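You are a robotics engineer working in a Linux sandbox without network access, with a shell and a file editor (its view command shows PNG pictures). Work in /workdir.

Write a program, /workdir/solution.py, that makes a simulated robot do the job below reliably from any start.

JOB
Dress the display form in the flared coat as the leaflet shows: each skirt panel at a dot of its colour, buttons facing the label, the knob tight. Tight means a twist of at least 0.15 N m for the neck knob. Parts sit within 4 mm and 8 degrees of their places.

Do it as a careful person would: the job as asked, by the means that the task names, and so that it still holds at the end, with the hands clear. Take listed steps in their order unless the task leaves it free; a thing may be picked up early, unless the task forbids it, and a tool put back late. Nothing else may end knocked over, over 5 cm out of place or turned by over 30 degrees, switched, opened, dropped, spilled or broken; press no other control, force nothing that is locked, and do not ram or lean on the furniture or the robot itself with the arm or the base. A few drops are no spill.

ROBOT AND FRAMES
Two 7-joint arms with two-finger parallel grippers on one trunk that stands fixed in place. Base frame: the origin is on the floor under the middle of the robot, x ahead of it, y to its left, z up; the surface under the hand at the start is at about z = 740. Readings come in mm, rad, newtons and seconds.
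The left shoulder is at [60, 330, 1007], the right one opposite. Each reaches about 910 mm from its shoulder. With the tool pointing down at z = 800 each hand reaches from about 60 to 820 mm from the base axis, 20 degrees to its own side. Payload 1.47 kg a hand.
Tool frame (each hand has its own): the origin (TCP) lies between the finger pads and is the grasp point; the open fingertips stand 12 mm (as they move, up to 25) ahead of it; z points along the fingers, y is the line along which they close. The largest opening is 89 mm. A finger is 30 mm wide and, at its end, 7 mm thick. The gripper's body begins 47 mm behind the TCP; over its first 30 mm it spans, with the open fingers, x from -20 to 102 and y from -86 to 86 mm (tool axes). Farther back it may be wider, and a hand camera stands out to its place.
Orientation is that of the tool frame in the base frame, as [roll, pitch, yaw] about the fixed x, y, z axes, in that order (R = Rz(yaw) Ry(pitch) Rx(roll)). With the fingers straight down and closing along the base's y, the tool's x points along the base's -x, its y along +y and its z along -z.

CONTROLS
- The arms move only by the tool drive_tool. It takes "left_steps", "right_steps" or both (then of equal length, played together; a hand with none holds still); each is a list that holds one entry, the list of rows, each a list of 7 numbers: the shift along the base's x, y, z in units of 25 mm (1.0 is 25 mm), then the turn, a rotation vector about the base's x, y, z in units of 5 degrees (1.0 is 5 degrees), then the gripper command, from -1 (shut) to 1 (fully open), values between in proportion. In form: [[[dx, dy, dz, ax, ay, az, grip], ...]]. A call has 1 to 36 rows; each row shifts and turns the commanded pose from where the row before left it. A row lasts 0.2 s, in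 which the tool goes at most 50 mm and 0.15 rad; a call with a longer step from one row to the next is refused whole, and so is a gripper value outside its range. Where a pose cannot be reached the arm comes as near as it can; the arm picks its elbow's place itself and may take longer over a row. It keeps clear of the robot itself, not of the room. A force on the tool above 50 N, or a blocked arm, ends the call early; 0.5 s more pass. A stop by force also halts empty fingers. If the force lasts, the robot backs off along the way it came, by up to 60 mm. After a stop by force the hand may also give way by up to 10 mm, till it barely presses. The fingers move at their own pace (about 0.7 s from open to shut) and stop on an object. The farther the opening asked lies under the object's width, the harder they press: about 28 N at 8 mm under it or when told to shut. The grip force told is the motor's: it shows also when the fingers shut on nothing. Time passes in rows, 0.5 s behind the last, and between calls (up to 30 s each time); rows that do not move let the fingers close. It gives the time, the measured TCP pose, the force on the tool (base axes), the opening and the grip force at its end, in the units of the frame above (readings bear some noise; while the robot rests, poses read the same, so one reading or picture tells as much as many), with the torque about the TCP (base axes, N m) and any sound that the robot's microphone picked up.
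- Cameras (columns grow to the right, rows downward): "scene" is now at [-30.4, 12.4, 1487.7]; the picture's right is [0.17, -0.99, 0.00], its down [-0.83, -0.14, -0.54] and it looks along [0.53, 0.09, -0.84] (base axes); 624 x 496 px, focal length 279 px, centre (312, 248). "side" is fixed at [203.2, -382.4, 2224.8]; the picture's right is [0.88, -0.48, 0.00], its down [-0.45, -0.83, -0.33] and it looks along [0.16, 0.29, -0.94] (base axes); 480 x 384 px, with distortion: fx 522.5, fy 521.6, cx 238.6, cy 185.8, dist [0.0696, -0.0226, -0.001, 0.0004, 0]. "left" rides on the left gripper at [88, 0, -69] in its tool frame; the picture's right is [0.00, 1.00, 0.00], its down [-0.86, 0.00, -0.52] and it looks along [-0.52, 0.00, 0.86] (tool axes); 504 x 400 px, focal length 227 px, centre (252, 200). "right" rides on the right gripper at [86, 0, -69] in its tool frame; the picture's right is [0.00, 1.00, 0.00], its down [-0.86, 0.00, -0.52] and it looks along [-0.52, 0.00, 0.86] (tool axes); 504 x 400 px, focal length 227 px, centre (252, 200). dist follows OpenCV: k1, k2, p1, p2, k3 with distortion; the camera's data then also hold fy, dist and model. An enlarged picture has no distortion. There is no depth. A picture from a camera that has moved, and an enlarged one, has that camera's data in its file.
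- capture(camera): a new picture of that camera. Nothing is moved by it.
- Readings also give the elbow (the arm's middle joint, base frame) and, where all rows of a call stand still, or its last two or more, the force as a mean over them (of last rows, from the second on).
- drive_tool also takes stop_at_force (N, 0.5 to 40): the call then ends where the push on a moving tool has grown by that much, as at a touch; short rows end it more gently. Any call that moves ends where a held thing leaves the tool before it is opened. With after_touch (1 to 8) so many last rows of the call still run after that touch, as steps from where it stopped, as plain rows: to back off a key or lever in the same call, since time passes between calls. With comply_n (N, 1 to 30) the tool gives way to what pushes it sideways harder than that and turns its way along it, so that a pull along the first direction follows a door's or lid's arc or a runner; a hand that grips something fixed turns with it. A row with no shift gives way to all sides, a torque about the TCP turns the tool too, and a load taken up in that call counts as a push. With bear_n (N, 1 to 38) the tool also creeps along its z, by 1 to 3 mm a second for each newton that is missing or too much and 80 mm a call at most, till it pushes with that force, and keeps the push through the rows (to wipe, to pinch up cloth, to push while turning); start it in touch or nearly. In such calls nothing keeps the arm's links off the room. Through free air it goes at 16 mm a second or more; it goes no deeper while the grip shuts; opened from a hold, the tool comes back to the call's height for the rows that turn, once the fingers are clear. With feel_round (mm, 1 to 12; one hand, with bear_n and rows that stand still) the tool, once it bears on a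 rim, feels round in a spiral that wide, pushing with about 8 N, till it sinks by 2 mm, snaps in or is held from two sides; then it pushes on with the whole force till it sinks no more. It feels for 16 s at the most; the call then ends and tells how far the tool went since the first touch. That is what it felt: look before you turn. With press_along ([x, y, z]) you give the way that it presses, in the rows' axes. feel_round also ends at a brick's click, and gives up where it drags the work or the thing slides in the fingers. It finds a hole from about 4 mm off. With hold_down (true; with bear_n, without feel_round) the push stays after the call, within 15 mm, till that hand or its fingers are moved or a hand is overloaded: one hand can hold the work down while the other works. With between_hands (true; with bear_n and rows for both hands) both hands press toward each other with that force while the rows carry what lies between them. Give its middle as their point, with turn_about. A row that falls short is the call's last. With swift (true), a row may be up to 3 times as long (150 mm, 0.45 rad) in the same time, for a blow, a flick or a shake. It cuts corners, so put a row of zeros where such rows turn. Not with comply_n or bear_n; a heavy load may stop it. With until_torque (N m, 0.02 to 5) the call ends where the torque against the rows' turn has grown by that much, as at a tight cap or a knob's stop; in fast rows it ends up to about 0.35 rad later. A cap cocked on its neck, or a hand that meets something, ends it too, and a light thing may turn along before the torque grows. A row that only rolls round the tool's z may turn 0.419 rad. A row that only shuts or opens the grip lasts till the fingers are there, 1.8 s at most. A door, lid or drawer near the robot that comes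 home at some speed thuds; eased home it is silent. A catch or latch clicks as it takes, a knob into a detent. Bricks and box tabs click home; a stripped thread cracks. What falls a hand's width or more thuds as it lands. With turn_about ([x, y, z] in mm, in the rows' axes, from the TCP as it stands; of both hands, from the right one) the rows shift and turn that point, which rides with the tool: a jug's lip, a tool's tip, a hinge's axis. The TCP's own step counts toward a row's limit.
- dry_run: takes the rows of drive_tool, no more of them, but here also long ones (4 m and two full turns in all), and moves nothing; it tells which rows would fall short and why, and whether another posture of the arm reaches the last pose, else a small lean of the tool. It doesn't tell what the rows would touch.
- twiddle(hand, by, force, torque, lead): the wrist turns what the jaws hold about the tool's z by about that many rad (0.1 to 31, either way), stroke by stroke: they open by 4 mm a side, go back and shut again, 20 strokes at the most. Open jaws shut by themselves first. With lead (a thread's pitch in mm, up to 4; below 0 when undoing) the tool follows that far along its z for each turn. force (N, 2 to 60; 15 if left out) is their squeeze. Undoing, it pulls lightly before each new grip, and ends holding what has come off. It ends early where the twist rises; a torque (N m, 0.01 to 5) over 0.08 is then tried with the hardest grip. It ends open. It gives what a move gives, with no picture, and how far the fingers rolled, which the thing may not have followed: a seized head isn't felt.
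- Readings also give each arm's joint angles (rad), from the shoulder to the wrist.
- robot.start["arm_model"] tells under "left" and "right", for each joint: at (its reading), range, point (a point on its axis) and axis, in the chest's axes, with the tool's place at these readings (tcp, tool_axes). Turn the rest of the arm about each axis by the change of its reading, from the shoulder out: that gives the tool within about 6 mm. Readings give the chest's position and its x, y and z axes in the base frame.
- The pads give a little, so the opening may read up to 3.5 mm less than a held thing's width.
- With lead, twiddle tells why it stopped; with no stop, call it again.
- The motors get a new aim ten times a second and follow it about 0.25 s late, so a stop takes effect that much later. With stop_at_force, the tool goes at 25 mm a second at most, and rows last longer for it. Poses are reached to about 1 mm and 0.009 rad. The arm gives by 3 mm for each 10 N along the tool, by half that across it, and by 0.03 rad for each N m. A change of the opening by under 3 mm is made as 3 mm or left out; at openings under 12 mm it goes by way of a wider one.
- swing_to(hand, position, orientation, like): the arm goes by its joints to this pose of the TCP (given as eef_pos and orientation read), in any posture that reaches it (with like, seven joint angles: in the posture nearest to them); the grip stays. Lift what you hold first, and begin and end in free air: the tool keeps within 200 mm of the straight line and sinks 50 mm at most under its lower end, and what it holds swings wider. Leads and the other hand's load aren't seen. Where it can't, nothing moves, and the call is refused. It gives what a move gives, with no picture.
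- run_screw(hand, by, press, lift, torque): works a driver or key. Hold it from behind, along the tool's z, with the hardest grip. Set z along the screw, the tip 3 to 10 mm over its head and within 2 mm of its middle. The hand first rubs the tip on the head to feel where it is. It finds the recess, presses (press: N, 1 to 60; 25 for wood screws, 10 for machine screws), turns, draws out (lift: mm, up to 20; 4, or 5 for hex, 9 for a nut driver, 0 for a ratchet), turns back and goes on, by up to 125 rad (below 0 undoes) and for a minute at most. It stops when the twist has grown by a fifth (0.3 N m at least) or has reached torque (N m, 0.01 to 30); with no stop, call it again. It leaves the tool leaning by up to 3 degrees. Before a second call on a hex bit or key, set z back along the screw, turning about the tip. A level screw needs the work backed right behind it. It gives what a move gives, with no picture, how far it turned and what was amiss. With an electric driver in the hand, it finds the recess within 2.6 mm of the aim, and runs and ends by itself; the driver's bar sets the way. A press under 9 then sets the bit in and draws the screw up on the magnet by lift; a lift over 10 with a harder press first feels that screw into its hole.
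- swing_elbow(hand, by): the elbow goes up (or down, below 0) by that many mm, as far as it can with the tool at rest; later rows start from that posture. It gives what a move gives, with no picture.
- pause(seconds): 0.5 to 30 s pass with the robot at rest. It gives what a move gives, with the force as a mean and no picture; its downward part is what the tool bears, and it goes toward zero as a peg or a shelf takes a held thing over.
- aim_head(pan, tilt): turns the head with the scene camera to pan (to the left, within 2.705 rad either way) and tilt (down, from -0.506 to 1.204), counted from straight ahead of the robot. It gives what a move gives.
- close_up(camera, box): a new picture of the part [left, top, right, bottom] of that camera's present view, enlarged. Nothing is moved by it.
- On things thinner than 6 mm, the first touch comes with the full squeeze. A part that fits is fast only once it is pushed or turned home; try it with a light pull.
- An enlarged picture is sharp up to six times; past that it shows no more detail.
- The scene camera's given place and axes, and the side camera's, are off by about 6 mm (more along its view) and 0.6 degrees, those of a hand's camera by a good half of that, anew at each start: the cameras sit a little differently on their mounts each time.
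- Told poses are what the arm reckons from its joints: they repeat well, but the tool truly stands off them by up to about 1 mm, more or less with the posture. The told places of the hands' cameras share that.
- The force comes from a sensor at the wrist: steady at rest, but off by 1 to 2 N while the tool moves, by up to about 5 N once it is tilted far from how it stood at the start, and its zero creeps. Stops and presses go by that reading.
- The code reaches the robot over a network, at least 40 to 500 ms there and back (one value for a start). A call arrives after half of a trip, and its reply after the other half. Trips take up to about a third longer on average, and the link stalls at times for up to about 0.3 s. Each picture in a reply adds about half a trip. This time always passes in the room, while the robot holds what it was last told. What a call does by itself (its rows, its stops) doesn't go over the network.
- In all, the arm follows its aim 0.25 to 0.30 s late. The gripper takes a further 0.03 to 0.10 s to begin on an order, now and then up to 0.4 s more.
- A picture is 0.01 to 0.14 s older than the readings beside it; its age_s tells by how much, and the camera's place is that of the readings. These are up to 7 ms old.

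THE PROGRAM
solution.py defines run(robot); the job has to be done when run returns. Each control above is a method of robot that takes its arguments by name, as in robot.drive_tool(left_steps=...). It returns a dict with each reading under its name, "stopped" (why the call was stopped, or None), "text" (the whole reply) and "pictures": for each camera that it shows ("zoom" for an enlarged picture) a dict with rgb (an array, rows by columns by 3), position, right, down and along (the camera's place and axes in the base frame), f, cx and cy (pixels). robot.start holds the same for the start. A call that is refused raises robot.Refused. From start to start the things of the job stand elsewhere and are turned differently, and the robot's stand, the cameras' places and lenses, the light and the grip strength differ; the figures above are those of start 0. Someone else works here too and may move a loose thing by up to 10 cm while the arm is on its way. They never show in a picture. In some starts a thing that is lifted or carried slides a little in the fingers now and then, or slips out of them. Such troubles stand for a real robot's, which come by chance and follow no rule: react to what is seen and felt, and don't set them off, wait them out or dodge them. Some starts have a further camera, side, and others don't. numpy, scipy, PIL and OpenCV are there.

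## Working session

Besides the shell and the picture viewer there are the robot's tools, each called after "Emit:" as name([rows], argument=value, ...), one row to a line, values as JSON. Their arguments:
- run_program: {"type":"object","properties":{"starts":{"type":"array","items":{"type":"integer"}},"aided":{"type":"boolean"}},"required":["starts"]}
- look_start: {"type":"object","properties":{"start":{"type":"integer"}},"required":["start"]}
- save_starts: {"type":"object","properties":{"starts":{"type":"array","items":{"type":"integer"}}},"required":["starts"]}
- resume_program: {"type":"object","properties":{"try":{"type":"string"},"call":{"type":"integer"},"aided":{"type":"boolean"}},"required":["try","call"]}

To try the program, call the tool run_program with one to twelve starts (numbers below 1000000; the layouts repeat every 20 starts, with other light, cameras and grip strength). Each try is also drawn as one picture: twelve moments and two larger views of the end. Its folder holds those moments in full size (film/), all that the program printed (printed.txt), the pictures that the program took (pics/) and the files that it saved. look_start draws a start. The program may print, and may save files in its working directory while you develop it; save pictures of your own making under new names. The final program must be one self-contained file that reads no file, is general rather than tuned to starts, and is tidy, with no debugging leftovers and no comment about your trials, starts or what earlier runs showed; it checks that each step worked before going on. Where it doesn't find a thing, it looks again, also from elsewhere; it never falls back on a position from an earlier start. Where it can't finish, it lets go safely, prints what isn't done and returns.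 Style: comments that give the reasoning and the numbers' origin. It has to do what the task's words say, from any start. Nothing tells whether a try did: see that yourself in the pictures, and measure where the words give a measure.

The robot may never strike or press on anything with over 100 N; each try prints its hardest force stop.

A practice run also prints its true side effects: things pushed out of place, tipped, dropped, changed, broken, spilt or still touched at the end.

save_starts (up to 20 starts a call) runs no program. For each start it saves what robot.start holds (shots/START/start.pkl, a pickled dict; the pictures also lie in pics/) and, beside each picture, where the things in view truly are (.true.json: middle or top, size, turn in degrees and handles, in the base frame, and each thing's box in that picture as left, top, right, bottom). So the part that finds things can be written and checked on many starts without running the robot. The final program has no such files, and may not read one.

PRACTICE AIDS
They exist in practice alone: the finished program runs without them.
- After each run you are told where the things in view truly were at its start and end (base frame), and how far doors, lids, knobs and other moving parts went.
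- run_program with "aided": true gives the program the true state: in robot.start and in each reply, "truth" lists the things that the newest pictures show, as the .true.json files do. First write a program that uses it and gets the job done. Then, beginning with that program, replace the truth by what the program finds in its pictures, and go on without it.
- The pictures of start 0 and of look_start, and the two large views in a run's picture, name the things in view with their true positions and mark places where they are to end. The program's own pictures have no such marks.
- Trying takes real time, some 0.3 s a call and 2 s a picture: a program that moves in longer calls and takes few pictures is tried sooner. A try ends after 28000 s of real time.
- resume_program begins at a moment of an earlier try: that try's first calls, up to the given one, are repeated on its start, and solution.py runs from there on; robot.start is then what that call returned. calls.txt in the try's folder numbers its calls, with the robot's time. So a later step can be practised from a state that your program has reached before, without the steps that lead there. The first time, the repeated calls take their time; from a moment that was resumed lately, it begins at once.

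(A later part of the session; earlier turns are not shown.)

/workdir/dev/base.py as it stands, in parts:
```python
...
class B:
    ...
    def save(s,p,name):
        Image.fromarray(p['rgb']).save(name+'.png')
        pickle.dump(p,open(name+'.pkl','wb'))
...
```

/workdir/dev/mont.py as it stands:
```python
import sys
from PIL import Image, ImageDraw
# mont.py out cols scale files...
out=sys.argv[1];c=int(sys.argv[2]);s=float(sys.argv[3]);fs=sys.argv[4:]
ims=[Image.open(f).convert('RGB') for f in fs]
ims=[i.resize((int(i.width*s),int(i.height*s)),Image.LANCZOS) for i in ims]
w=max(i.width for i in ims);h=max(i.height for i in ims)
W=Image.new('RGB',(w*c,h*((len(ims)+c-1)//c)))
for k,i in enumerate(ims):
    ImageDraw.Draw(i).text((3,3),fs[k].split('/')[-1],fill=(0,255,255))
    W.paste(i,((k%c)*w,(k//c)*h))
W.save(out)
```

Emit:
run_program(starts=[200,201,203,205,207,208,209,213,214,215,217,218])

```text
start 200: the program ran to its end; ended at 1314 s after 623 calls; force stops 0; side effects: none; picture: runs/048_start200/film.png
truly, at the start (base frame, mm): skirt panel middle [358.0, 323.0, 755.0], turned 180.0 degrees; skirt panel middle [424.0, 323.0, 755.0], turned 180.0 degrees; skirt panel middle [490.0, 323.0, 755.0], turned 180.0 degrees; skirt panel middle [556.0, 323.0, 755.0], turned 180.0 degrees; skirt panel middle [622.0, 323.0, 755.0], turned 180.0 degrees; skirt panel middle [358.0, -103.0, 755.0], turned 0.0 degrees; skirt panel middle [424.0, -103.0, 755.0], turned 0.0 degrees; skirt panel middle [490.0, -103.0, 755.0], turned 0.0 degrees; skirt panel middle [556.0, -103.0, 755.0], turned 0.0 degrees; skirt panel middle [622.0, -103.0, 755.0], turned 0.0 degrees; coat sleeve middle [570.0, 507.0, 816.0], turned 90.0 degrees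; coat sleeve middle [570.0, 443.0, 816.0], turned -90.0 degrees; waist belt middle [320.0, -313.0, 754.0], turned -35.0 degrees; coat bodice middle [337.0, 472.0, 799.0], turned 92.0 degrees; stand collar middle [644.0, -308.0, 755.0], turned -28.0 degrees; neck disc middle [530.0, -305.0, 753.0], turned -5.0 degrees
truly, at the end (base frame, mm): skirt panel middle [494.0, 161.0, 830.0], turned -162.0 degrees; skirt panel middle [552.0, 141.0, 830.0], turned 126.0 degrees; skirt panel middle [493.0, 61.0, 830.0], turned -18.0 degrees; skirt panel middle [553.0, 80.0, 830.0], turned 54.0 degrees; skirt panel middle [457.0, 111.0, 830.0], turned -90.0 degrees; skirt panel middle [526.0, 61.0, 830.0], turned 18.0 degrees; skirt panel middle [562.0, 110.0, 830.0], turned 90.0 degrees; skirt panel middle [527.0, 161.0, 830.0], turned 162.0 degrees; skirt panel middle [467.0, 80.0, 830.0], turned -54.0 degrees; skirt panel middle [467.0, 142.0, 830.0], turned -126.0 degrees; coat sleeve middle [510.0, 160.0, 941.0], turned 90.0 degrees; coat sleeve middle [510.0, 62.0, 941.0], turned -90.0 degrees; waist belt middle [510.0, 111.0, 898.0], turned 98.0 degrees; coat bodice middle [510.0, 111.0, 954.0], turned -90.0 degrees; stand collar middle [510.0, 111.0, 993.0], turned 67.0 degrees; neck disc middle [511.0, 111.0, 1008.0], turned 64.0 degrees
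The form is dressed and the knob is tight.

start 201: the program ran to its end; ended at 1737 s after 715 calls; force stops 0; side effects: none; picture: runs/048_start201/film.png
truly, at the start (base frame, mm): skirt panel middle [508.0, 373.0, 755.0], turned 180.0 degrees; skirt panel middle [574.0, 373.0, 755.0], turned 180.0 degrees; skirt panel middle [640.0, 373.0, 755.0], turned 180.0 degrees; skirt panel middle [706.0, 373.0, 755.0], turned 180.0 degrees; skirt panel middle [772.0, 373.0, 755.0], turned 180.0 degrees; skirt panel middle [508.0, -53.0, 755.0], turned 0.0 degrees; skirt panel middle [574.0, -53.0, 755.0], turned 0.0 degrees; skirt panel middle [640.0, -53.0, 755.0], turned 0.0 degrees; skirt panel middle [706.0, -53.0, 755.0], turned 0.0 degrees; skirt panel middle [772.0, -53.0, 755.0], turned 0.0 degrees; coat sleeve middle [720.0, 557.0, 816.0], turned 90.0 degrees; coat sleeve middle [720.0, 493.0, 816.0], turned -90.0 degrees; waist belt middle [483.0, -233.0, 755.0], turned -106.0 degrees; coat bodice middle [814.0, 567.0, 799.0], turned -150.0 degrees; stand collar middle [663.0, -267.0, 755.0], turned -10.0 degrees; neck disc middle [644.0, -207.0, 753.0], turned -115.0 degrees
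truly, at the end (base frame, mm): skirt panel middle [644.0, 108.0, 830.0], turned -19.0 degrees; skirt panel middle [703.0, 189.0, 830.0], turned 125.0 degrees; skirt panel middle [608.0, 159.0, 830.0], turned -90.0 degrees; skirt panel middle [702.0, 126.0, 830.0], turned 54.0 degrees; skirt panel middle [645.0, 208.0, 830.0], turned -162.0 degrees; skirt panel middle [677.0, 208.0, 830.0], turned 161.0 degrees; skirt panel middle [713.0, 157.0, 830.0], turned 89.0 degrees; skirt panel middle [619.0, 190.0, 830.0], turned -126.0 degrees; skirt panel middle [618.0, 127.0, 830.0], turned -55.0 degrees; skirt panel middle [676.0, 108.0, 830.0], turned 17.0 degrees; coat sleeve middle [662.0, 208.0, 941.0], turned 89.0 degrees; coat sleeve middle [660.0, 109.0, 941.0], turned -91.0 degrees; waist belt middle [661.0, 159.0, 898.0], turned -136.0 degrees; coat bodice middle [661.0, 159.0, 954.0], turned -91.0 degrees; stand collar middle [661.0, 158.0, 993.0], turned -65.0 degrees; neck disc middle [660.0, 159.0, 1008.0], turned 2.0 degrees
Looking again: the bodice has gone astray.
Looking again: the collar has gone astray.
Looking again: the knob has gone astray.
The form is dressed and the knob is tight.

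start 203: the program ran to its end; ended at 1362 s after 647 calls; force stops 0; side effects: none; picture: runs/048_start203/film.png
truly, at the start (base frame, mm): skirt panel middle [458.0, 273.0, 755.0], turned 180.0 degrees; skirt panel middle [524.0, 273.0, 755.0], turned 180.0 degrees; skirt panel middle [590.0, 273.0, 755.0], turned 180.0 degrees; skirt panel middle [656.0, 273.0, 755.0], turned 180.0 degrees; skirt panel middle [722.0, 273.0, 755.0], turned 180.0 degrees; skirt panel middle [458.0, -153.0, 755.0], turned 0.0 degrees; skirt panel middle [524.0, -153.0, 755.0], turned 0.0 degrees; skirt panel middle [590.0, -153.0, 755.0], turned 0.0 degrees; skirt panel middle [656.0, -153.0, 755.0], turned 0.0 degrees; skirt panel middle [722.0, -153.0, 755.0], turned 0.0 degrees; coat sleeve middle [670.0, 457.0, 816.0], turned 90.0 degrees; coat sleeve middle [670.0, 393.0, 816.0], turned -90.0 degrees; waist belt middle [721.0, -362.0, 755.0], turned -166.0 degrees; coat bodice middle [536.0, 574.0, 767.0], turned -40.0 degrees; stand collar middle [458.0, -331.0, 755.0], turned 104.0 degrees; neck disc middle [481.0, -386.0, 751.0], turned -91.0 degrees
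truly, at the end (base frame, mm): skirt panel middle [594.0, 109.0, 830.0], turned -162.0 degrees; skirt panel middle [653.0, 29.0, 830.0], turned 54.0 degrees; skirt panel middle [593.0, 10.0, 830.0], turned -18.0 degrees; skirt panel middle [653.0, 90.0, 830.0], turned 126.0 degrees; skirt panel middle [558.0, 60.0, 830.0], turned -90.0 degrees; skirt panel middle [627.0, 10.0, 830.0], turned 18.0 degrees; skirt panel middle [568.0, 29.0, 830.0], turned -54.0 degrees; skirt panel middle [627.0, 109.0, 830.0], turned 162.0 degrees; skirt panel middle [663.0, 59.0, 830.0], turned 90.0 degrees; skirt panel middle [568.0, 90.0, 830.0], turned -126.0 degrees; coat sleeve middle [611.0, 109.0, 941.0], turned 89.0 degrees; coat sleeve middle [609.0, 10.0, 941.0], turned -91.0 degrees; waist belt middle [611.0, 60.0, 898.0], turned -135.0 degrees; coat bodice middle [610.0, 60.0, 954.0], turned -91.0 degrees; stand collar middle [610.0, 61.0, 993.0], turned 43.0 degrees; neck disc middle [610.0, 60.0, 1008.0], turned 20.0 degrees
The form is dressed and the knob is tight.

start 205: the program ran to its end; ended at 1383 s after 657 calls; force stops 0; side effects: none; picture: runs/048_start205/film.png
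truly, at the start (base frame, mm): skirt panel middle [358.0, 273.0, 755.0], turned 180.0 degrees; skirt panel middle [424.0, 273.0, 755.0], turned 180.0 degrees; skirt panel middle [490.0, 273.0, 755.0], turned 180.0 degrees; skirt panel middle [556.0, 273.0, 755.0], turned 180.0 degrees; skirt panel middle [622.0, 273.0, 755.0], turned 180.0 degrees; skirt panel middle [358.0, -153.0, 755.0], turned 0.0 degrees; skirt panel middle [424.0, -153.0, 755.0], turned 0.0 degrees; skirt panel middle [490.0, -153.0, 755.0], turned 0.0 degrees; skirt panel middle [556.0, -153.0, 755.0], turned 0.0 degrees; skirt panel middle [622.0, -153.0, 755.0], turned 0.0 degrees; coat sleeve middle [570.0, 457.0, 816.0], turned 90.0 degrees; coat sleeve middle [570.0, 393.0, 816.0], turned -90.0 degrees; waist belt middle [320.0, -16.0, 755.0], turned 135.0 degrees; coat bodice middle [415.0, 542.0, 790.0], turned 107.0 degrees; stand collar middle [507.0, -297.0, 755.0], turned -64.0 degrees; neck disc middle [487.0, -385.0, 751.0], turned -158.0 degrees
truly, at the end (base frame, mm): skirt panel middle [495.0, 109.0, 830.0], turned -162.0 degrees; skirt panel middle [458.0, 60.0, 830.0], turned -90.0 degrees; skirt panel middle [495.0, 9.0, 830.0], turned -18.0 degrees; skirt panel middle [554.0, 89.0, 830.0], turned 126.0 degrees; skirt panel middle [554.0, 28.0, 830.0], turned 54.0 degrees; skirt panel middle [468.0, 28.0, 830.0], turned -54.0 degrees; skirt panel middle [527.0, 9.0, 830.0], turned 18.0 degrees; skirt panel middle [528.0, 109.0, 830.0], turned 162.0 degrees; skirt panel middle [469.0, 90.0, 830.0], turned -126.0 degrees; skirt panel middle [564.0, 58.0, 830.0], turned 90.0 degrees; coat sleeve middle [511.0, 108.0, 941.0], turned 89.0 degrees; coat sleeve middle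 [511.0, 9.0, 941.0], turned -91.0 degrees; waist belt middle [511.0, 59.0, 898.0], turned 109.0 degrees; coat bodice middle [511.0, 58.0, 954.0], turned -91.0 degrees; stand collar middle [511.0, 58.0, 993.0], turned -12.0 degrees; neck disc middle [512.0, 58.0, 1008.0], turned -37.0 degrees
Looking again: the neck disc has gone astray.
The form is dressed and the knob is tight.

start 207: the program ran to its end; ended at 1460 s after 656 calls; force stops 0; side effects: none; picture: runs/048_start207/film.png
truly, at the start (base frame, mm): skirt panel middle [308.0, 273.0, 755.0], turned 180.0 degrees; skirt panel middle [374.0, 273.0, 755.0], turned 180.0 degrees; skirt panel middle [440.0, 273.0, 755.0], turned 180.0 degrees; skirt panel middle [506.0, 273.0, 755.0], turned 180.0 degrees; skirt panel middle [572.0, 273.0, 755.0], turned 180.0 degrees; skirt panel middle [308.0, -153.0, 755.0], turned 0.0 degrees; skirt panel middle [374.0, -153.0, 755.0], turned 0.0 degrees; skirt panel middle [440.0, -153.0, 755.0], turned 0.0 degrees; skirt panel middle [506.0, -153.0, 755.0], turned 0.0 degrees; skirt panel middle [572.0, -153.0, 755.0], turned 0.0 degrees; coat sleeve middle [520.0, 457.0, 816.0], turned 90.0 degrees; coat sleeve middle [520.0, 393.0, 816.0], turned -90.0 degrees; waist belt middle [284.0, -331.0, 755.0], turned -40.0 degrees; coat bodice middle [407.0, 532.0, 794.0], turned -56.0 degrees; stand collar middle [361.0, -321.0, 755.0], turned -11.0 degrees; neck disc middle [464.0, -350.0, 753.0], turned 174.0 degrees
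truly, at the end (base frame, mm): skirt panel middle [407.0, 60.0, 830.0], turned -90.0 degrees; skirt panel middle [503.0, 29.0, 830.0], turned 54.0 degrees; skirt panel middle [502.0, 91.0, 830.0], turned 126.0 degrees; skirt panel middle [443.0, 10.0, 830.0], turned -18.0 degrees; skirt panel middle [444.0, 110.0, 830.0], turned -162.0 degrees; skirt panel middle [416.0, 30.0, 830.0], turned -54.0 degrees; skirt panel middle [475.0, 10.0, 830.0], turned 18.0 degrees; skirt panel middle [417.0, 92.0, 830.0], turned -126.0 degrees; skirt panel middle [512.0, 60.0, 830.0], turned 90.0 degrees; skirt panel middle [476.0, 110.0, 830.0], turned 162.0 degrees; coat sleeve middle [459.0, 110.0, 941.0], turned 90.0 degrees; coat sleeve middle [459.0, 11.0, 941.0], turned -90.0 degrees; waist belt middle [460.0, 60.0, 898.0], turned -38.0 degrees; coat bodice middle [459.0, 61.0, 954.0], turned -90.0 degrees; stand collar middle [458.0, 61.0, 993.0], turned -164.0 degrees; neck disc middle [459.0, 61.0, 1008.0], turned 142.0 degrees
Trying again: the right arm's swing ended early: stopped (right hand): the held thing left the tool; the commanded pose is now the measured one.
Looking again: the neck disc has gone astray.
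The form is dressed and the knob is tight.

start 208: the program ran to its end; ended at 1222 s after 555 calls; force stops 0; side effects: none; picture: runs/048_start208/film.png
truly, at the start (base frame, mm): skirt panel middle [308.0, 173.0, 755.0], turned 180.0 degrees; skirt panel middle [374.0, 173.0, 755.0], turned 180.0 degrees; skirt panel middle [440.0, 173.0, 755.0], turned 180.0 degrees; skirt panel middle [506.0, 173.0, 755.0], turned 180.0 degrees; skirt panel middle [572.0, 173.0, 755.0], turned 180.0 degrees; skirt panel middle [308.0, -253.0, 755.0], turned 0.0 degrees; skirt panel middle [374.0, -253.0, 755.0], turned 0.0 degrees; skirt panel middle [440.0, -253.0, 755.0], turned 0.0 degrees; skirt panel middle [506.0, -253.0, 755.0], turned 0.0 degrees; skirt panel middle [572.0, -253.0, 755.0], turned 0.0 degrees; coat sleeve middle [520.0, 357.0, 816.0], turned 90.0 degrees; coat sleeve middle [520.0, 293.0, 816.0], turned -90.0 degrees; waist belt middle [349.0, -474.0, 755.0], turned 165.0 degrees; coat bodice middle [609.0, 300.0, 799.0], turned -165.0 degrees; stand collar middle [465.0, -397.0, 755.0], turned -134.0 degrees; neck disc middle [498.0, -467.0, 753.0], turned -78.0 degrees
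truly, at the end (base frame, mm): skirt panel middle [502.0, -71.0, 830.0], turned 54.0 degrees; skirt panel middle [502.0, -9.0, 830.0], turned 126.0 degrees; skirt panel middle [443.0, 9.0, 830.0], turned -162.0 degrees; skirt panel middle [407.0, -39.0, 830.0], turned -91.0 degrees; skirt panel middle [443.0, -90.0, 830.0], turned -18.0 degrees; skirt panel middle [476.0, 10.0, 830.0], turned 162.0 degrees; skirt panel middle [417.0, -71.0, 830.0], turned -54.0 degrees; skirt panel middle [475.0, -90.0, 830.0], turned 18.0 degrees; skirt panel middle [417.0, -9.0, 830.0], turned -126.0 degrees; skirt panel middle [512.0, -41.0, 830.0], turned 90.0 degrees; coat sleeve middle [459.0, 9.0, 941.0], turned 91.0 degrees; coat sleeve middle [461.0, -89.0, 941.0], turned -89.0 degrees; waist belt middle [460.0, -40.0, 898.0], turned -165.0 degrees; coat bodice middle [460.0, -40.0, 954.0], turned -89.0 degrees; stand collar middle [461.0, -39.0, 993.0], turned -72.0 degrees; neck disc middle [461.0, -40.0, 1008.0], turned -16.0 degrees
The form is dressed and the knob is tight.

start 209: the program ran to its end; ended at 1491 s after 693 calls; force stops 0; side effects: none; picture: runs/048_start209/film.png
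truly, at the start (base frame, mm): skirt panel middle [458.0, 273.0, 755.0], turned 180.0 degrees; skirt panel middle [524.0, 273.0, 755.0], turned 180.0 degrees; skirt panel middle [590.0, 273.0, 755.0], turned 180.0 degrees; skirt panel middle [656.0, 273.0, 755.0], turned 180.0 degrees; skirt panel middle [722.0, 273.0, 755.0], turned 180.0 degrees; skirt panel middle [458.0, -153.0, 755.0], turned 0.0 degrees; skirt panel middle [524.0, -153.0, 755.0], turned 0.0 degrees; skirt panel middle [590.0, -153.0, 755.0], turned 0.0 degrees; skirt panel middle [656.0, -153.0, 755.0], turned 0.0 degrees; skirt panel middle [722.0, -153.0, 755.0], turned 0.0 degrees; coat sleeve middle [670.0, 457.0, 816.0], turned 90.0 degrees; coat sleeve middle [670.0, 393.0, 816.0], turned -90.0 degrees; waist belt middle [756.0, -389.0, 752.0], turned -99.0 degrees; coat bodice middle [837.0, 369.0, 767.0], turned -99.0 degrees; stand collar middle [505.0, -385.0, 753.0], turned -98.0 degrees; neck disc middle [527.0, -305.0, 753.0], turned -50.0 degrees
truly, at the end (base frame, mm): skirt panel middle [593.0, 110.0, 830.0], turned -162.0 degrees; skirt panel middle [651.0, 91.0, 830.0], turned 126.0 degrees; skirt panel middle [593.0, 10.0, 830.0], turned -18.0 degrees; skirt panel middle [652.0, 29.0, 830.0], turned 54.0 degrees; skirt panel middle [557.0, 60.0, 830.0], turned -90.0 degrees; skirt panel middle [626.0, 10.0, 830.0], turned 18.0 degrees; skirt panel middle [626.0, 110.0, 830.0], turned 162.0 degrees; skirt panel middle [567.0, 30.0, 830.0], turned -54.0 degrees; skirt panel middle [662.0, 60.0, 830.0], turned 90.0 degrees; skirt panel middle [567.0, 91.0, 830.0], turned -126.0 degrees; coat sleeve middle [610.0, 109.0, 941.0], turned 89.0 degrees; coat sleeve middle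 [609.0, 11.0, 941.0], turned -91.0 degrees; waist belt middle [609.0, 60.0, 898.0], turned -64.0 degrees; coat bodice middle [609.0, 60.0, 954.0], turned -91.0 degrees; stand collar middle [609.0, 59.0, 993.0], turned -148.0 degrees; neck disc middle [609.0, 60.0, 1008.0], turned -20.0 degrees
Looking again: the bodice has gone astray.
The form is dressed and the knob is tight.

start 213: the program ran to its end; ended at 1178 s after 582 calls; force stops 0; side effects: none; picture: runs/048_start213/film.png
truly, at the start (base frame, mm): skirt panel middle [308.0, 173.0, 755.0], turned 180.0 degrees; skirt panel middle [374.0, 173.0, 755.0], turned 180.0 degrees; skirt panel middle [440.0, 173.0, 755.0], turned 180.0 degrees; skirt panel middle [506.0, 173.0, 755.0], turned 180.0 degrees; skirt panel middle [572.0, 173.0, 755.0], turned 180.0 degrees; skirt panel middle [308.0, -253.0, 755.0], turned 0.0 degrees; skirt panel middle [374.0, -253.0, 755.0], turned 0.0 degrees; skirt panel middle [440.0, -253.0, 755.0], turned 0.0 degrees; skirt panel middle [506.0, -253.0, 755.0], turned 0.0 degrees; skirt panel middle [572.0, -253.0, 755.0], turned 0.0 degrees; coat sleeve middle [520.0, 357.0, 816.0], turned 90.0 degrees; coat sleeve middle [520.0, 293.0, 816.0], turned -90.0 degrees; waist belt middle [356.0, -457.0, 755.0], turned 75.0 degrees; coat bodice middle [457.0, 489.0, 767.0], turned 175.0 degrees; stand collar middle [265.0, -463.0, 755.0], turned 114.0 degrees; neck disc middle [428.0, -447.0, 753.0], turned 171.0 degrees
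truly, at the end (base frame, mm): skirt panel middle [407.0, -40.0, 830.0], turned -90.0 degrees; skirt panel middle [444.0, 10.0, 830.0], turned -162.0 degrees; skirt panel middle [502.0, -9.0, 830.0], turned 126.0 degrees; skirt panel middle [503.0, -70.0, 830.0], turned 54.0 degrees; skirt panel middle [444.0, -90.0, 830.0], turned -18.0 degrees; skirt panel middle [477.0, 10.0, 830.0], turned 162.0 degrees; skirt panel middle [418.0, -70.0, 830.0], turned -54.0 degrees; skirt panel middle [417.0, -9.0, 830.0], turned -126.0 degrees; skirt panel middle [476.0, -90.0, 830.0], turned 18.0 degrees; skirt panel middle [512.0, -40.0, 830.0], turned 90.0 degrees; coat sleeve middle [459.0, -90.0, 941.0], turned -91.0 degrees; coat sleeve middle [461.0, 9.0, 941.0], turned 89.0 degrees; waist belt middle [460.0, -40.0, 898.0], turned 109.0 degrees; coat bodice middle [460.0, -40.0, 954.0], turned -91.0 degrees; stand collar middle [461.0, -41.0, 993.0], turned 86.0 degrees; neck disc middle [461.0, -40.0, 1008.0], turned 176.0 degrees
The form is dressed and the knob is tight.

start 214: the program ran to its end; ended at 1342 s after 637 calls; force stops 0; side effects: none; picture: runs/048_start214/film.png
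truly, at the start (base frame, mm): skirt panel middle [408.0, 223.0, 755.0], turned 180.0 degrees; skirt panel middle [474.0, 223.0, 755.0], turned 180.0 degrees; skirt panel middle [540.0, 223.0, 755.0], turned 180.0 degrees; skirt panel middle [606.0, 223.0, 755.0], turned 180.0 degrees; skirt panel middle [672.0, 223.0, 755.0], turned 180.0 degrees; skirt panel middle [408.0, -203.0, 755.0], turned 0.0 degrees; skirt panel middle [474.0, -203.0, 755.0], turned 0.0 degrees; skirt panel middle [540.0, -203.0, 755.0], turned 0.0 degrees; skirt panel middle [606.0, -203.0, 755.0], turned 0.0 degrees; skirt panel middle [672.0, -203.0, 755.0], turned 0.0 degrees; coat sleeve middle [620.0, 407.0, 816.0], turned 90.0 degrees; coat sleeve middle [620.0, 343.0, 816.0], turned -90.0 degrees; waist belt middle [458.0, -369.0, 755.0], turned 61.0 degrees; coat bodice middle [706.0, 442.0, 799.0], turned 79.0 degrees; stand collar middle [379.0, -369.0, 755.0], turned -78.0 degrees; neck disc middle [650.0, -412.0, 753.0], turned 68.0 degrees
truly, at the end (base frame, mm): skirt panel middle [604.0, 42.0, 830.0], turned 126.0 degrees; skirt panel middle [604.0, -20.0, 830.0], turned 54.0 degrees; skirt panel middle [545.0, -39.0, 830.0], turned -18.0 degrees; skirt panel middle [509.0, 11.0, 830.0], turned -90.0 degrees; skirt panel middle [546.0, 61.0, 830.0], turned -162.0 degrees; skirt panel middle [578.0, -39.0, 830.0], turned 18.0 degrees; skirt panel middle [614.0, 10.0, 830.0], turned 90.0 degrees; skirt panel middle [578.0, 61.0, 830.0], turned 162.0 degrees; skirt panel middle [519.0, -20.0, 830.0], turned -54.0 degrees; skirt panel middle [519.0, 42.0, 830.0], turned -126.0 degrees; coat sleeve middle [561.0, 61.0, 941.0], turned 90.0 degrees; coat sleeve middle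 [562.0, -38.0, 941.0], turned -90.0 degrees; waist belt middle [563.0, 11.0, 898.0], turned 63.0 degrees; coat bodice middle [562.0, 11.0, 954.0], turned -90.0 degrees; stand collar middle [562.0, 11.0, 993.0], turned -164.0 degrees; neck disc middle [562.0, 11.0, 1008.0], turned 93.0 degrees
The form is dressed and the knob is tight.

start 215: the program ran to its end; ended at 1547 s after 681 calls; force stops 0; side effects: none; picture: runs/048_start215/film.png
truly, at the start (base frame, mm): skirt panel middle [408.0, 273.0, 755.0], turned 180.0 degrees; skirt panel middle [474.0, 273.0, 755.0], turned 180.0 degrees; skirt panel middle [540.0, 273.0, 755.0], turned 180.0 degrees; skirt panel middle [606.0, 273.0, 755.0], turned 180.0 degrees; skirt panel middle [672.0, 273.0, 755.0], turned 180.0 degrees; skirt panel middle [408.0, -153.0, 755.0], turned 0.0 degrees; skirt panel middle [474.0, -153.0, 755.0], turned 0.0 degrees; skirt panel middle [540.0, -153.0, 755.0], turned 0.0 degrees; skirt panel middle [606.0, -153.0, 755.0], turned 0.0 degrees; skirt panel middle [672.0, -153.0, 755.0], turned 0.0 degrees; coat sleeve middle [620.0, 457.0, 816.0], turned 90.0 degrees; coat sleeve middle [620.0, 393.0, 816.0], turned -90.0 degrees; waist belt middle [417.0, -348.0, 755.0], turned 16.0 degrees; coat bodice middle [792.0, 435.0, 767.0], turned 96.0 degrees; stand collar middle [675.0, -352.0, 755.0], turned 2.0 degrees; neck disc middle [617.0, -371.0, 753.0], turned 135.0 degrees
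truly, at the end (base frame, mm): skirt panel middle [546.0, 110.0, 830.0], turned -162.0 degrees; skirt panel middle [605.0, 91.0, 830.0], turned 126.0 degrees; skirt panel middle [546.0, 10.0, 830.0], turned -18.0 degrees; skirt panel middle [605.0, 29.0, 830.0], turned 54.0 degrees; skirt panel middle [510.0, 60.0, 830.0], turned -90.0 degrees; skirt panel middle [520.0, 29.0, 830.0], turned -54.0 degrees; skirt panel middle [578.0, 10.0, 830.0], turned 18.0 degrees; skirt panel middle [520.0, 91.0, 830.0], turned -126.0 degrees; skirt panel middle [579.0, 110.0, 830.0], turned 162.0 degrees; skirt panel middle [615.0, 60.0, 830.0], turned 90.0 degrees; coat sleeve middle [564.0, 109.0, 941.0], turned 90.0 degrees; coat sleeve middle [563.0, 11.0, 941.0], turned -90.0 degrees; waist belt middle [563.0, 61.0, 898.0], turned 18.0 degrees; coat bodice middle [563.0, 60.0, 954.0], turned -90.0 degrees; stand collar middle [563.0, 60.0, 993.0], turned 2.0 degrees; neck disc middle [562.0, 60.0, 1008.0], turned -160.0 degrees
Looking again: the bodice has gone astray.
Looking again: the bodice has gone astray.
The form is dressed and the knob is tight.

start 217: the program ran to its end; ended at 1452 s after 716 calls; force stops 0; side effects: none; picture: runs/048_start217/film.png
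truly, at the start (base frame, mm): skirt panel middle [508.0, 223.0, 755.0], turned 180.0 degrees; skirt panel middle [574.0, 223.0, 755.0], turned 180.0 degrees; skirt panel middle [640.0, 223.0, 755.0], turned 180.0 degrees; skirt panel middle [706.0, 223.0, 755.0], turned 180.0 degrees; skirt panel middle [772.0, 223.0, 755.0], turned 180.0 degrees; skirt panel middle [508.0, -203.0, 755.0], turned 0.0 degrees; skirt panel middle [574.0, -203.0, 755.0], turned 0.0 degrees; skirt panel middle [640.0, -203.0, 755.0], turned 0.0 degrees; skirt panel middle [706.0, -203.0, 755.0], turned 0.0 degrees; skirt panel middle [772.0, -203.0, 755.0], turned 0.0 degrees; coat sleeve middle [720.0, 407.0, 816.0], turned 90.0 degrees; coat sleeve middle [720.0, 343.0, 816.0], turned -90.0 degrees; waist belt middle [694.0, -400.0, 755.0], turned 23.0 degrees; coat bodice middle [651.0, 409.0, 799.0], turned 101.0 degrees; stand collar middle [477.0, -86.0, 755.0], turned -57.0 degrees; neck disc middle [616.0, -406.0, 753.0], turned 81.0 degrees
truly, at the end (base frame, mm): skirt panel middle [663.0, 56.0, 830.0], turned 126.0 degrees; skirt panel middle [605.0, -26.0, 830.0], turned -18.0 degrees; skirt panel middle [663.0, -7.0, 830.0], turned 54.0 degrees; skirt panel middle [569.0, 26.0, 830.0], turned -90.0 degrees; skirt panel middle [606.0, 75.0, 830.0], turned -162.0 degrees; skirt panel middle [637.0, 75.0, 830.0], turned 162.0 degrees; skirt panel middle [579.0, 57.0, 830.0], turned -126.0 degrees; skirt panel middle [674.0, 25.0, 830.0], turned 90.0 degrees; skirt panel middle [579.0, -6.0, 830.0], turned -55.0 degrees; skirt panel middle [637.0, -26.0, 830.0], turned 18.0 degrees; coat sleeve middle [621.0, 75.0, 941.0], turned 90.0 degrees; coat sleeve middle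 [621.0, -24.0, 941.0], turned -90.0 degrees; waist belt middle [621.0, 25.0, 898.0], turned 108.0 degrees; coat bodice middle [621.0, 25.0, 954.0], turned -90.0 degrees; stand collar middle [622.0, 25.0, 993.0], turned -56.0 degrees; neck disc middle [622.0, 25.0, 1008.0], turned 144.0 degrees
The form is dressed and the knob is tight.

start 218: the program ran to its end; ended at 1311 s after 639 calls; force stops 0; side effects: none; picture: runs/048_start218/film.png
truly, at the start (base frame, mm): skirt panel middle [308.0, 273.0, 755.0], turned 180.0 degrees; skirt panel middle [374.0, 273.0, 755.0], turned 180.0 degrees; skirt panel middle [440.0, 273.0, 755.0], turned 180.0 degrees; skirt panel middle [506.0, 273.0, 755.0], turned 180.0 degrees; skirt panel middle [572.0, 273.0, 755.0], turned 180.0 degrees; skirt panel middle [308.0, -153.0, 755.0], turned 0.0 degrees; skirt panel middle [374.0, -153.0, 755.0], turned 0.0 degrees; skirt panel middle [440.0, -153.0, 755.0], turned 0.0 degrees; skirt panel middle [506.0, -153.0, 755.0], turned 0.0 degrees; skirt panel middle [572.0, -153.0, 755.0], turned 0.0 degrees; coat sleeve middle [520.0, 457.0, 816.0], turned 90.0 degrees; coat sleeve middle [520.0, 393.0, 816.0], turned -90.0 degrees; waist belt middle [377.0, -369.0, 755.0], turned 164.0 degrees; coat bodice middle [439.0, 425.0, 799.0], turned -123.0 degrees; stand collar middle [279.0, -336.0, 755.0], turned 50.0 degrees; neck disc middle [495.0, -300.0, 753.0], turned -90.0 degrees
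truly, at the end (base frame, mm): skirt panel middle [502.0, 30.0, 830.0], turned 54.0 degrees; skirt panel middle [443.0, 111.0, 830.0], turned -162.0 degrees; skirt panel middle [502.0, 91.0, 830.0], turned 126.0 degrees; skirt panel middle [443.0, 11.0, 830.0], turned -18.0 degrees; skirt panel middle [406.0, 61.0, 830.0], turned -90.0 degrees; skirt panel middle [417.0, 30.0, 830.0], turned -54.0 degrees; skirt panel middle [476.0, 111.0, 830.0], turned 162.0 degrees; skirt panel middle [475.0, 11.0, 830.0], turned 18.0 degrees; skirt panel middle [417.0, 92.0, 830.0], turned -126.0 degrees; skirt panel middle [512.0, 60.0, 830.0], turned 90.0 degrees; coat sleeve middle [460.0, 111.0, 941.0], turned 89.0 degrees; coat sleeve middle [458.0, 12.0, 941.0], turned -91.0 degrees; waist belt middle [459.0, 61.0, 898.0], turned 131.0 degrees; coat bodice middle [459.0, 62.0, 954.0], turned -91.0 degrees; stand collar middle [459.0, 62.0, 993.0], turned -35.0 degrees; neck disc middle [460.0, 61.0, 1008.0], turned -58.0 degrees
Trying again: there is no clear way for the left arm.
Looking again: the collar has gone astray.
The form is dressed and the knob is tight.
```

```bash
cd /workdir; cmp solution.py final_v3.py && echo same; F=""; for s in 200 201 203 205 207 208 209 213 214 215 217 218; do f=$(ls runs/048_start$s/pics/*.png | tail -3 | head -1); cp $f /tmp/e_$s.png; F="$F /tmp/e_$s.png"; grep -c twiddle runs/048_start$s/calls.txt; done | tr '\n' ' '; F=$(ls /tmp/e_2??.png); python3 dev/mont.py /tmp/m.png 4 1.0 $F; python3 -c "
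from PIL import Image;im=Image.open('/tmp/m.png');im.thumbnail((1600,1600));im.save('/tmp/m.png')"; F=""; for s in 200 201 203 205 207 208 209 213 214 215 217 218; do f=$(ls runs/048_start$s/pics/*.png | tail -1); cp $f /tmp/s_$s.png; done; python3 dev/mont.py /tmp/m2.png 4 1.0 /tmp/s_2??.png; python3 -c "
from PIL import Image;im=Image.open('/tmp/m2.png');im.thumbnail((1600,1600));im.save('/tmp/m2.png')"
```

```text
same
4 6 4 4 4 6 4 4 4 4 4 4 
```

View /tmp/m.png

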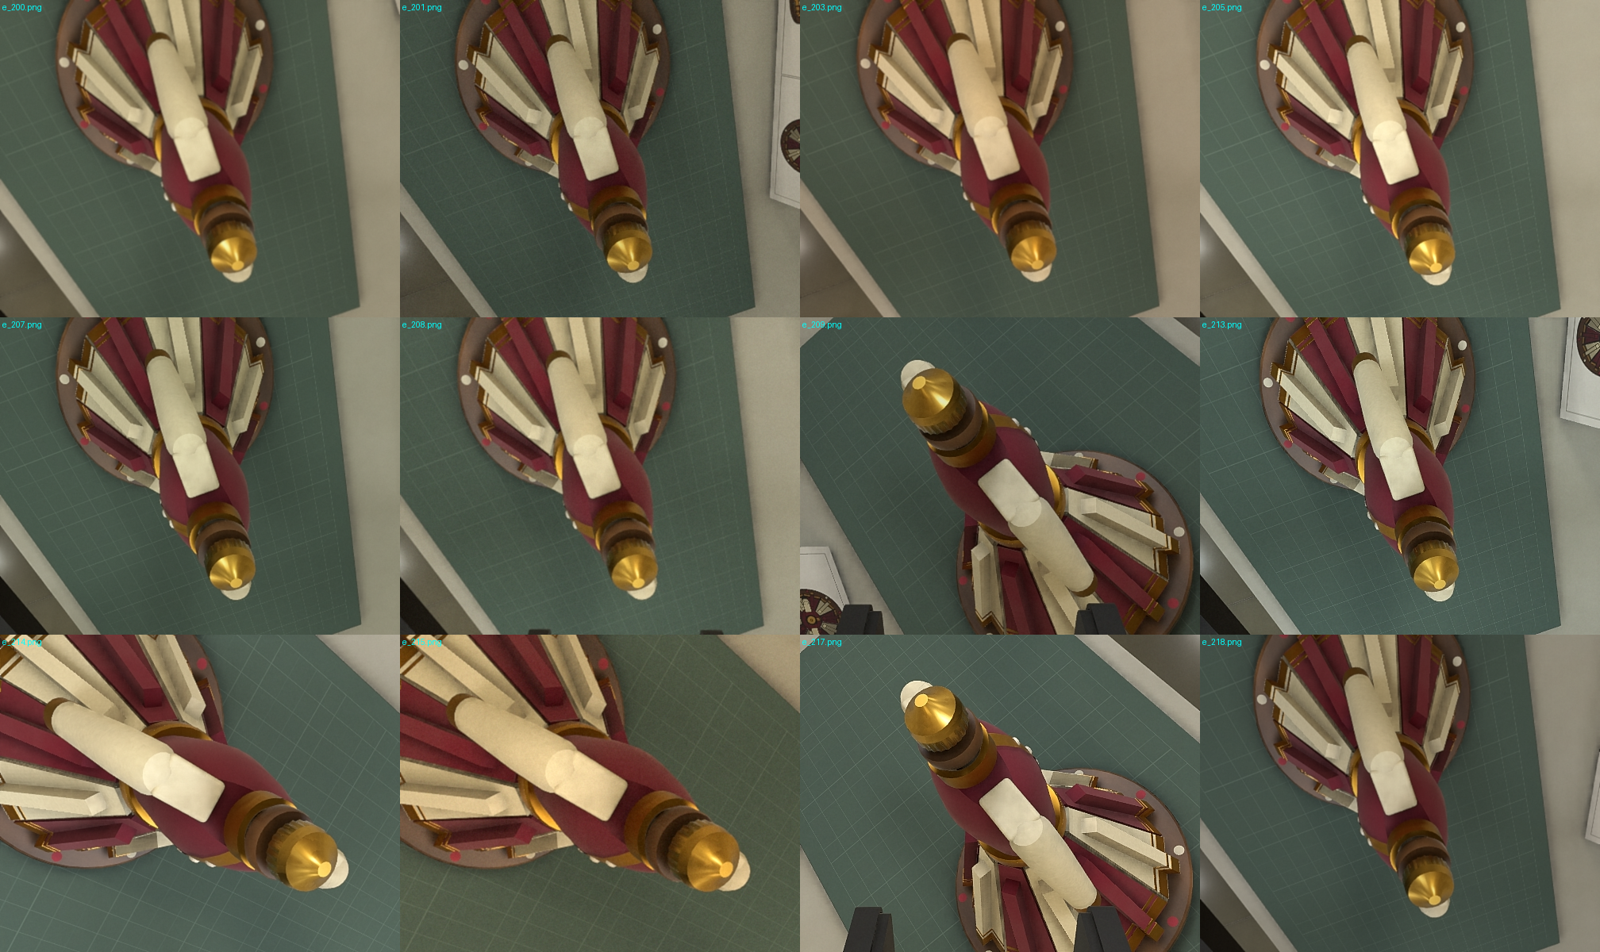

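View /tmp/m2.png

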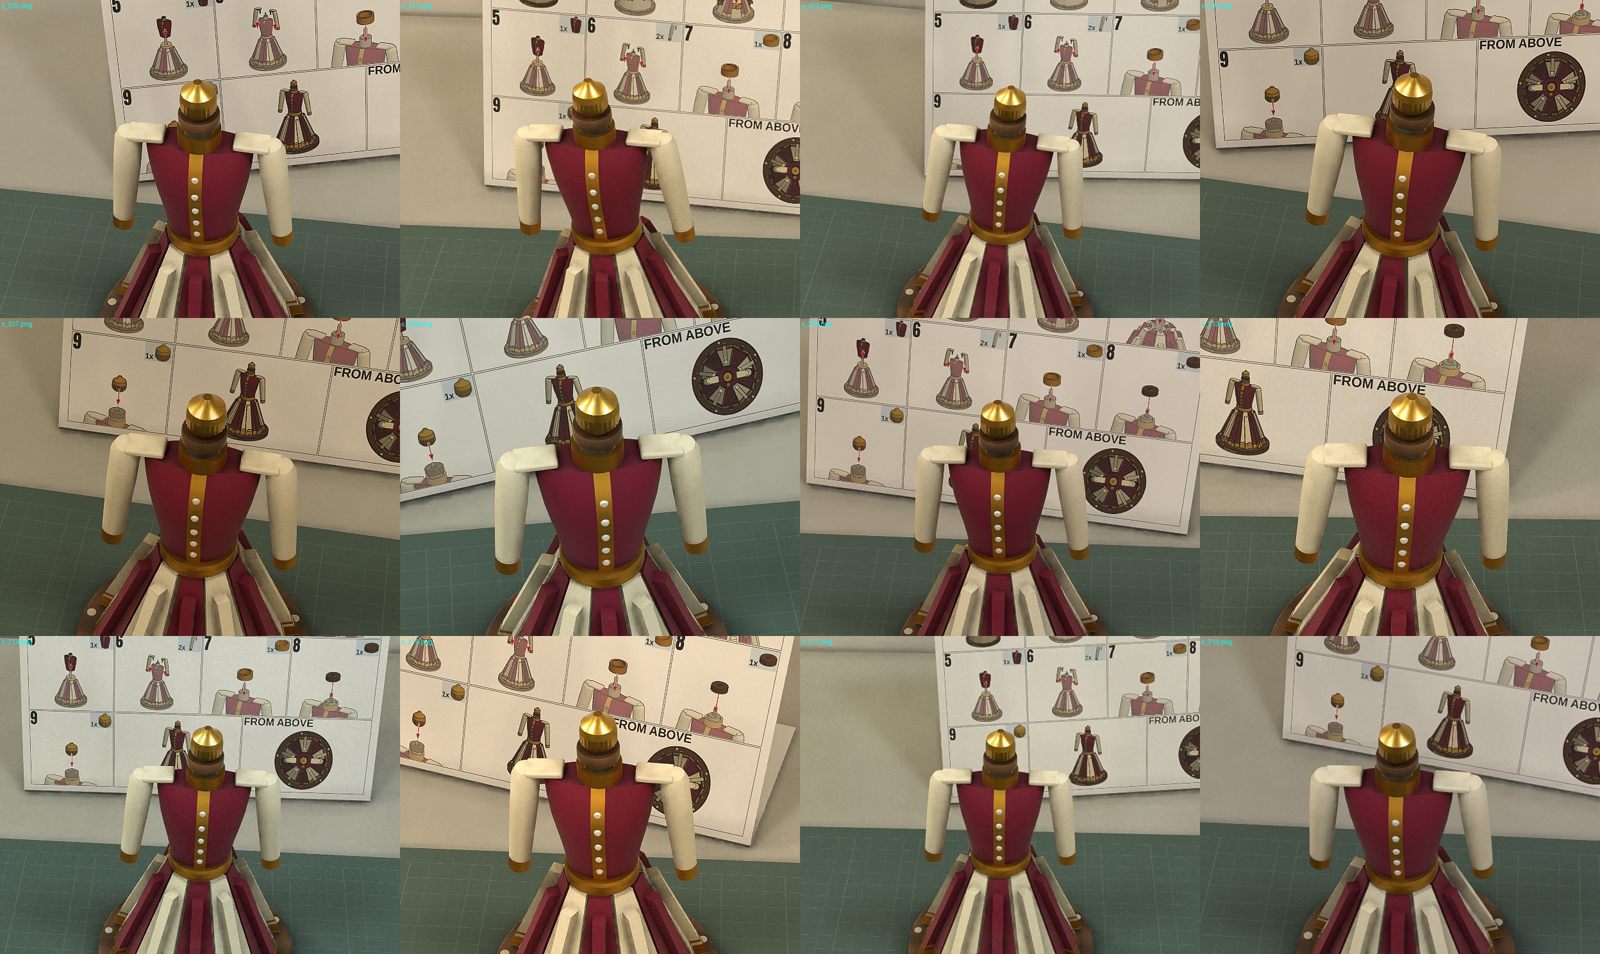

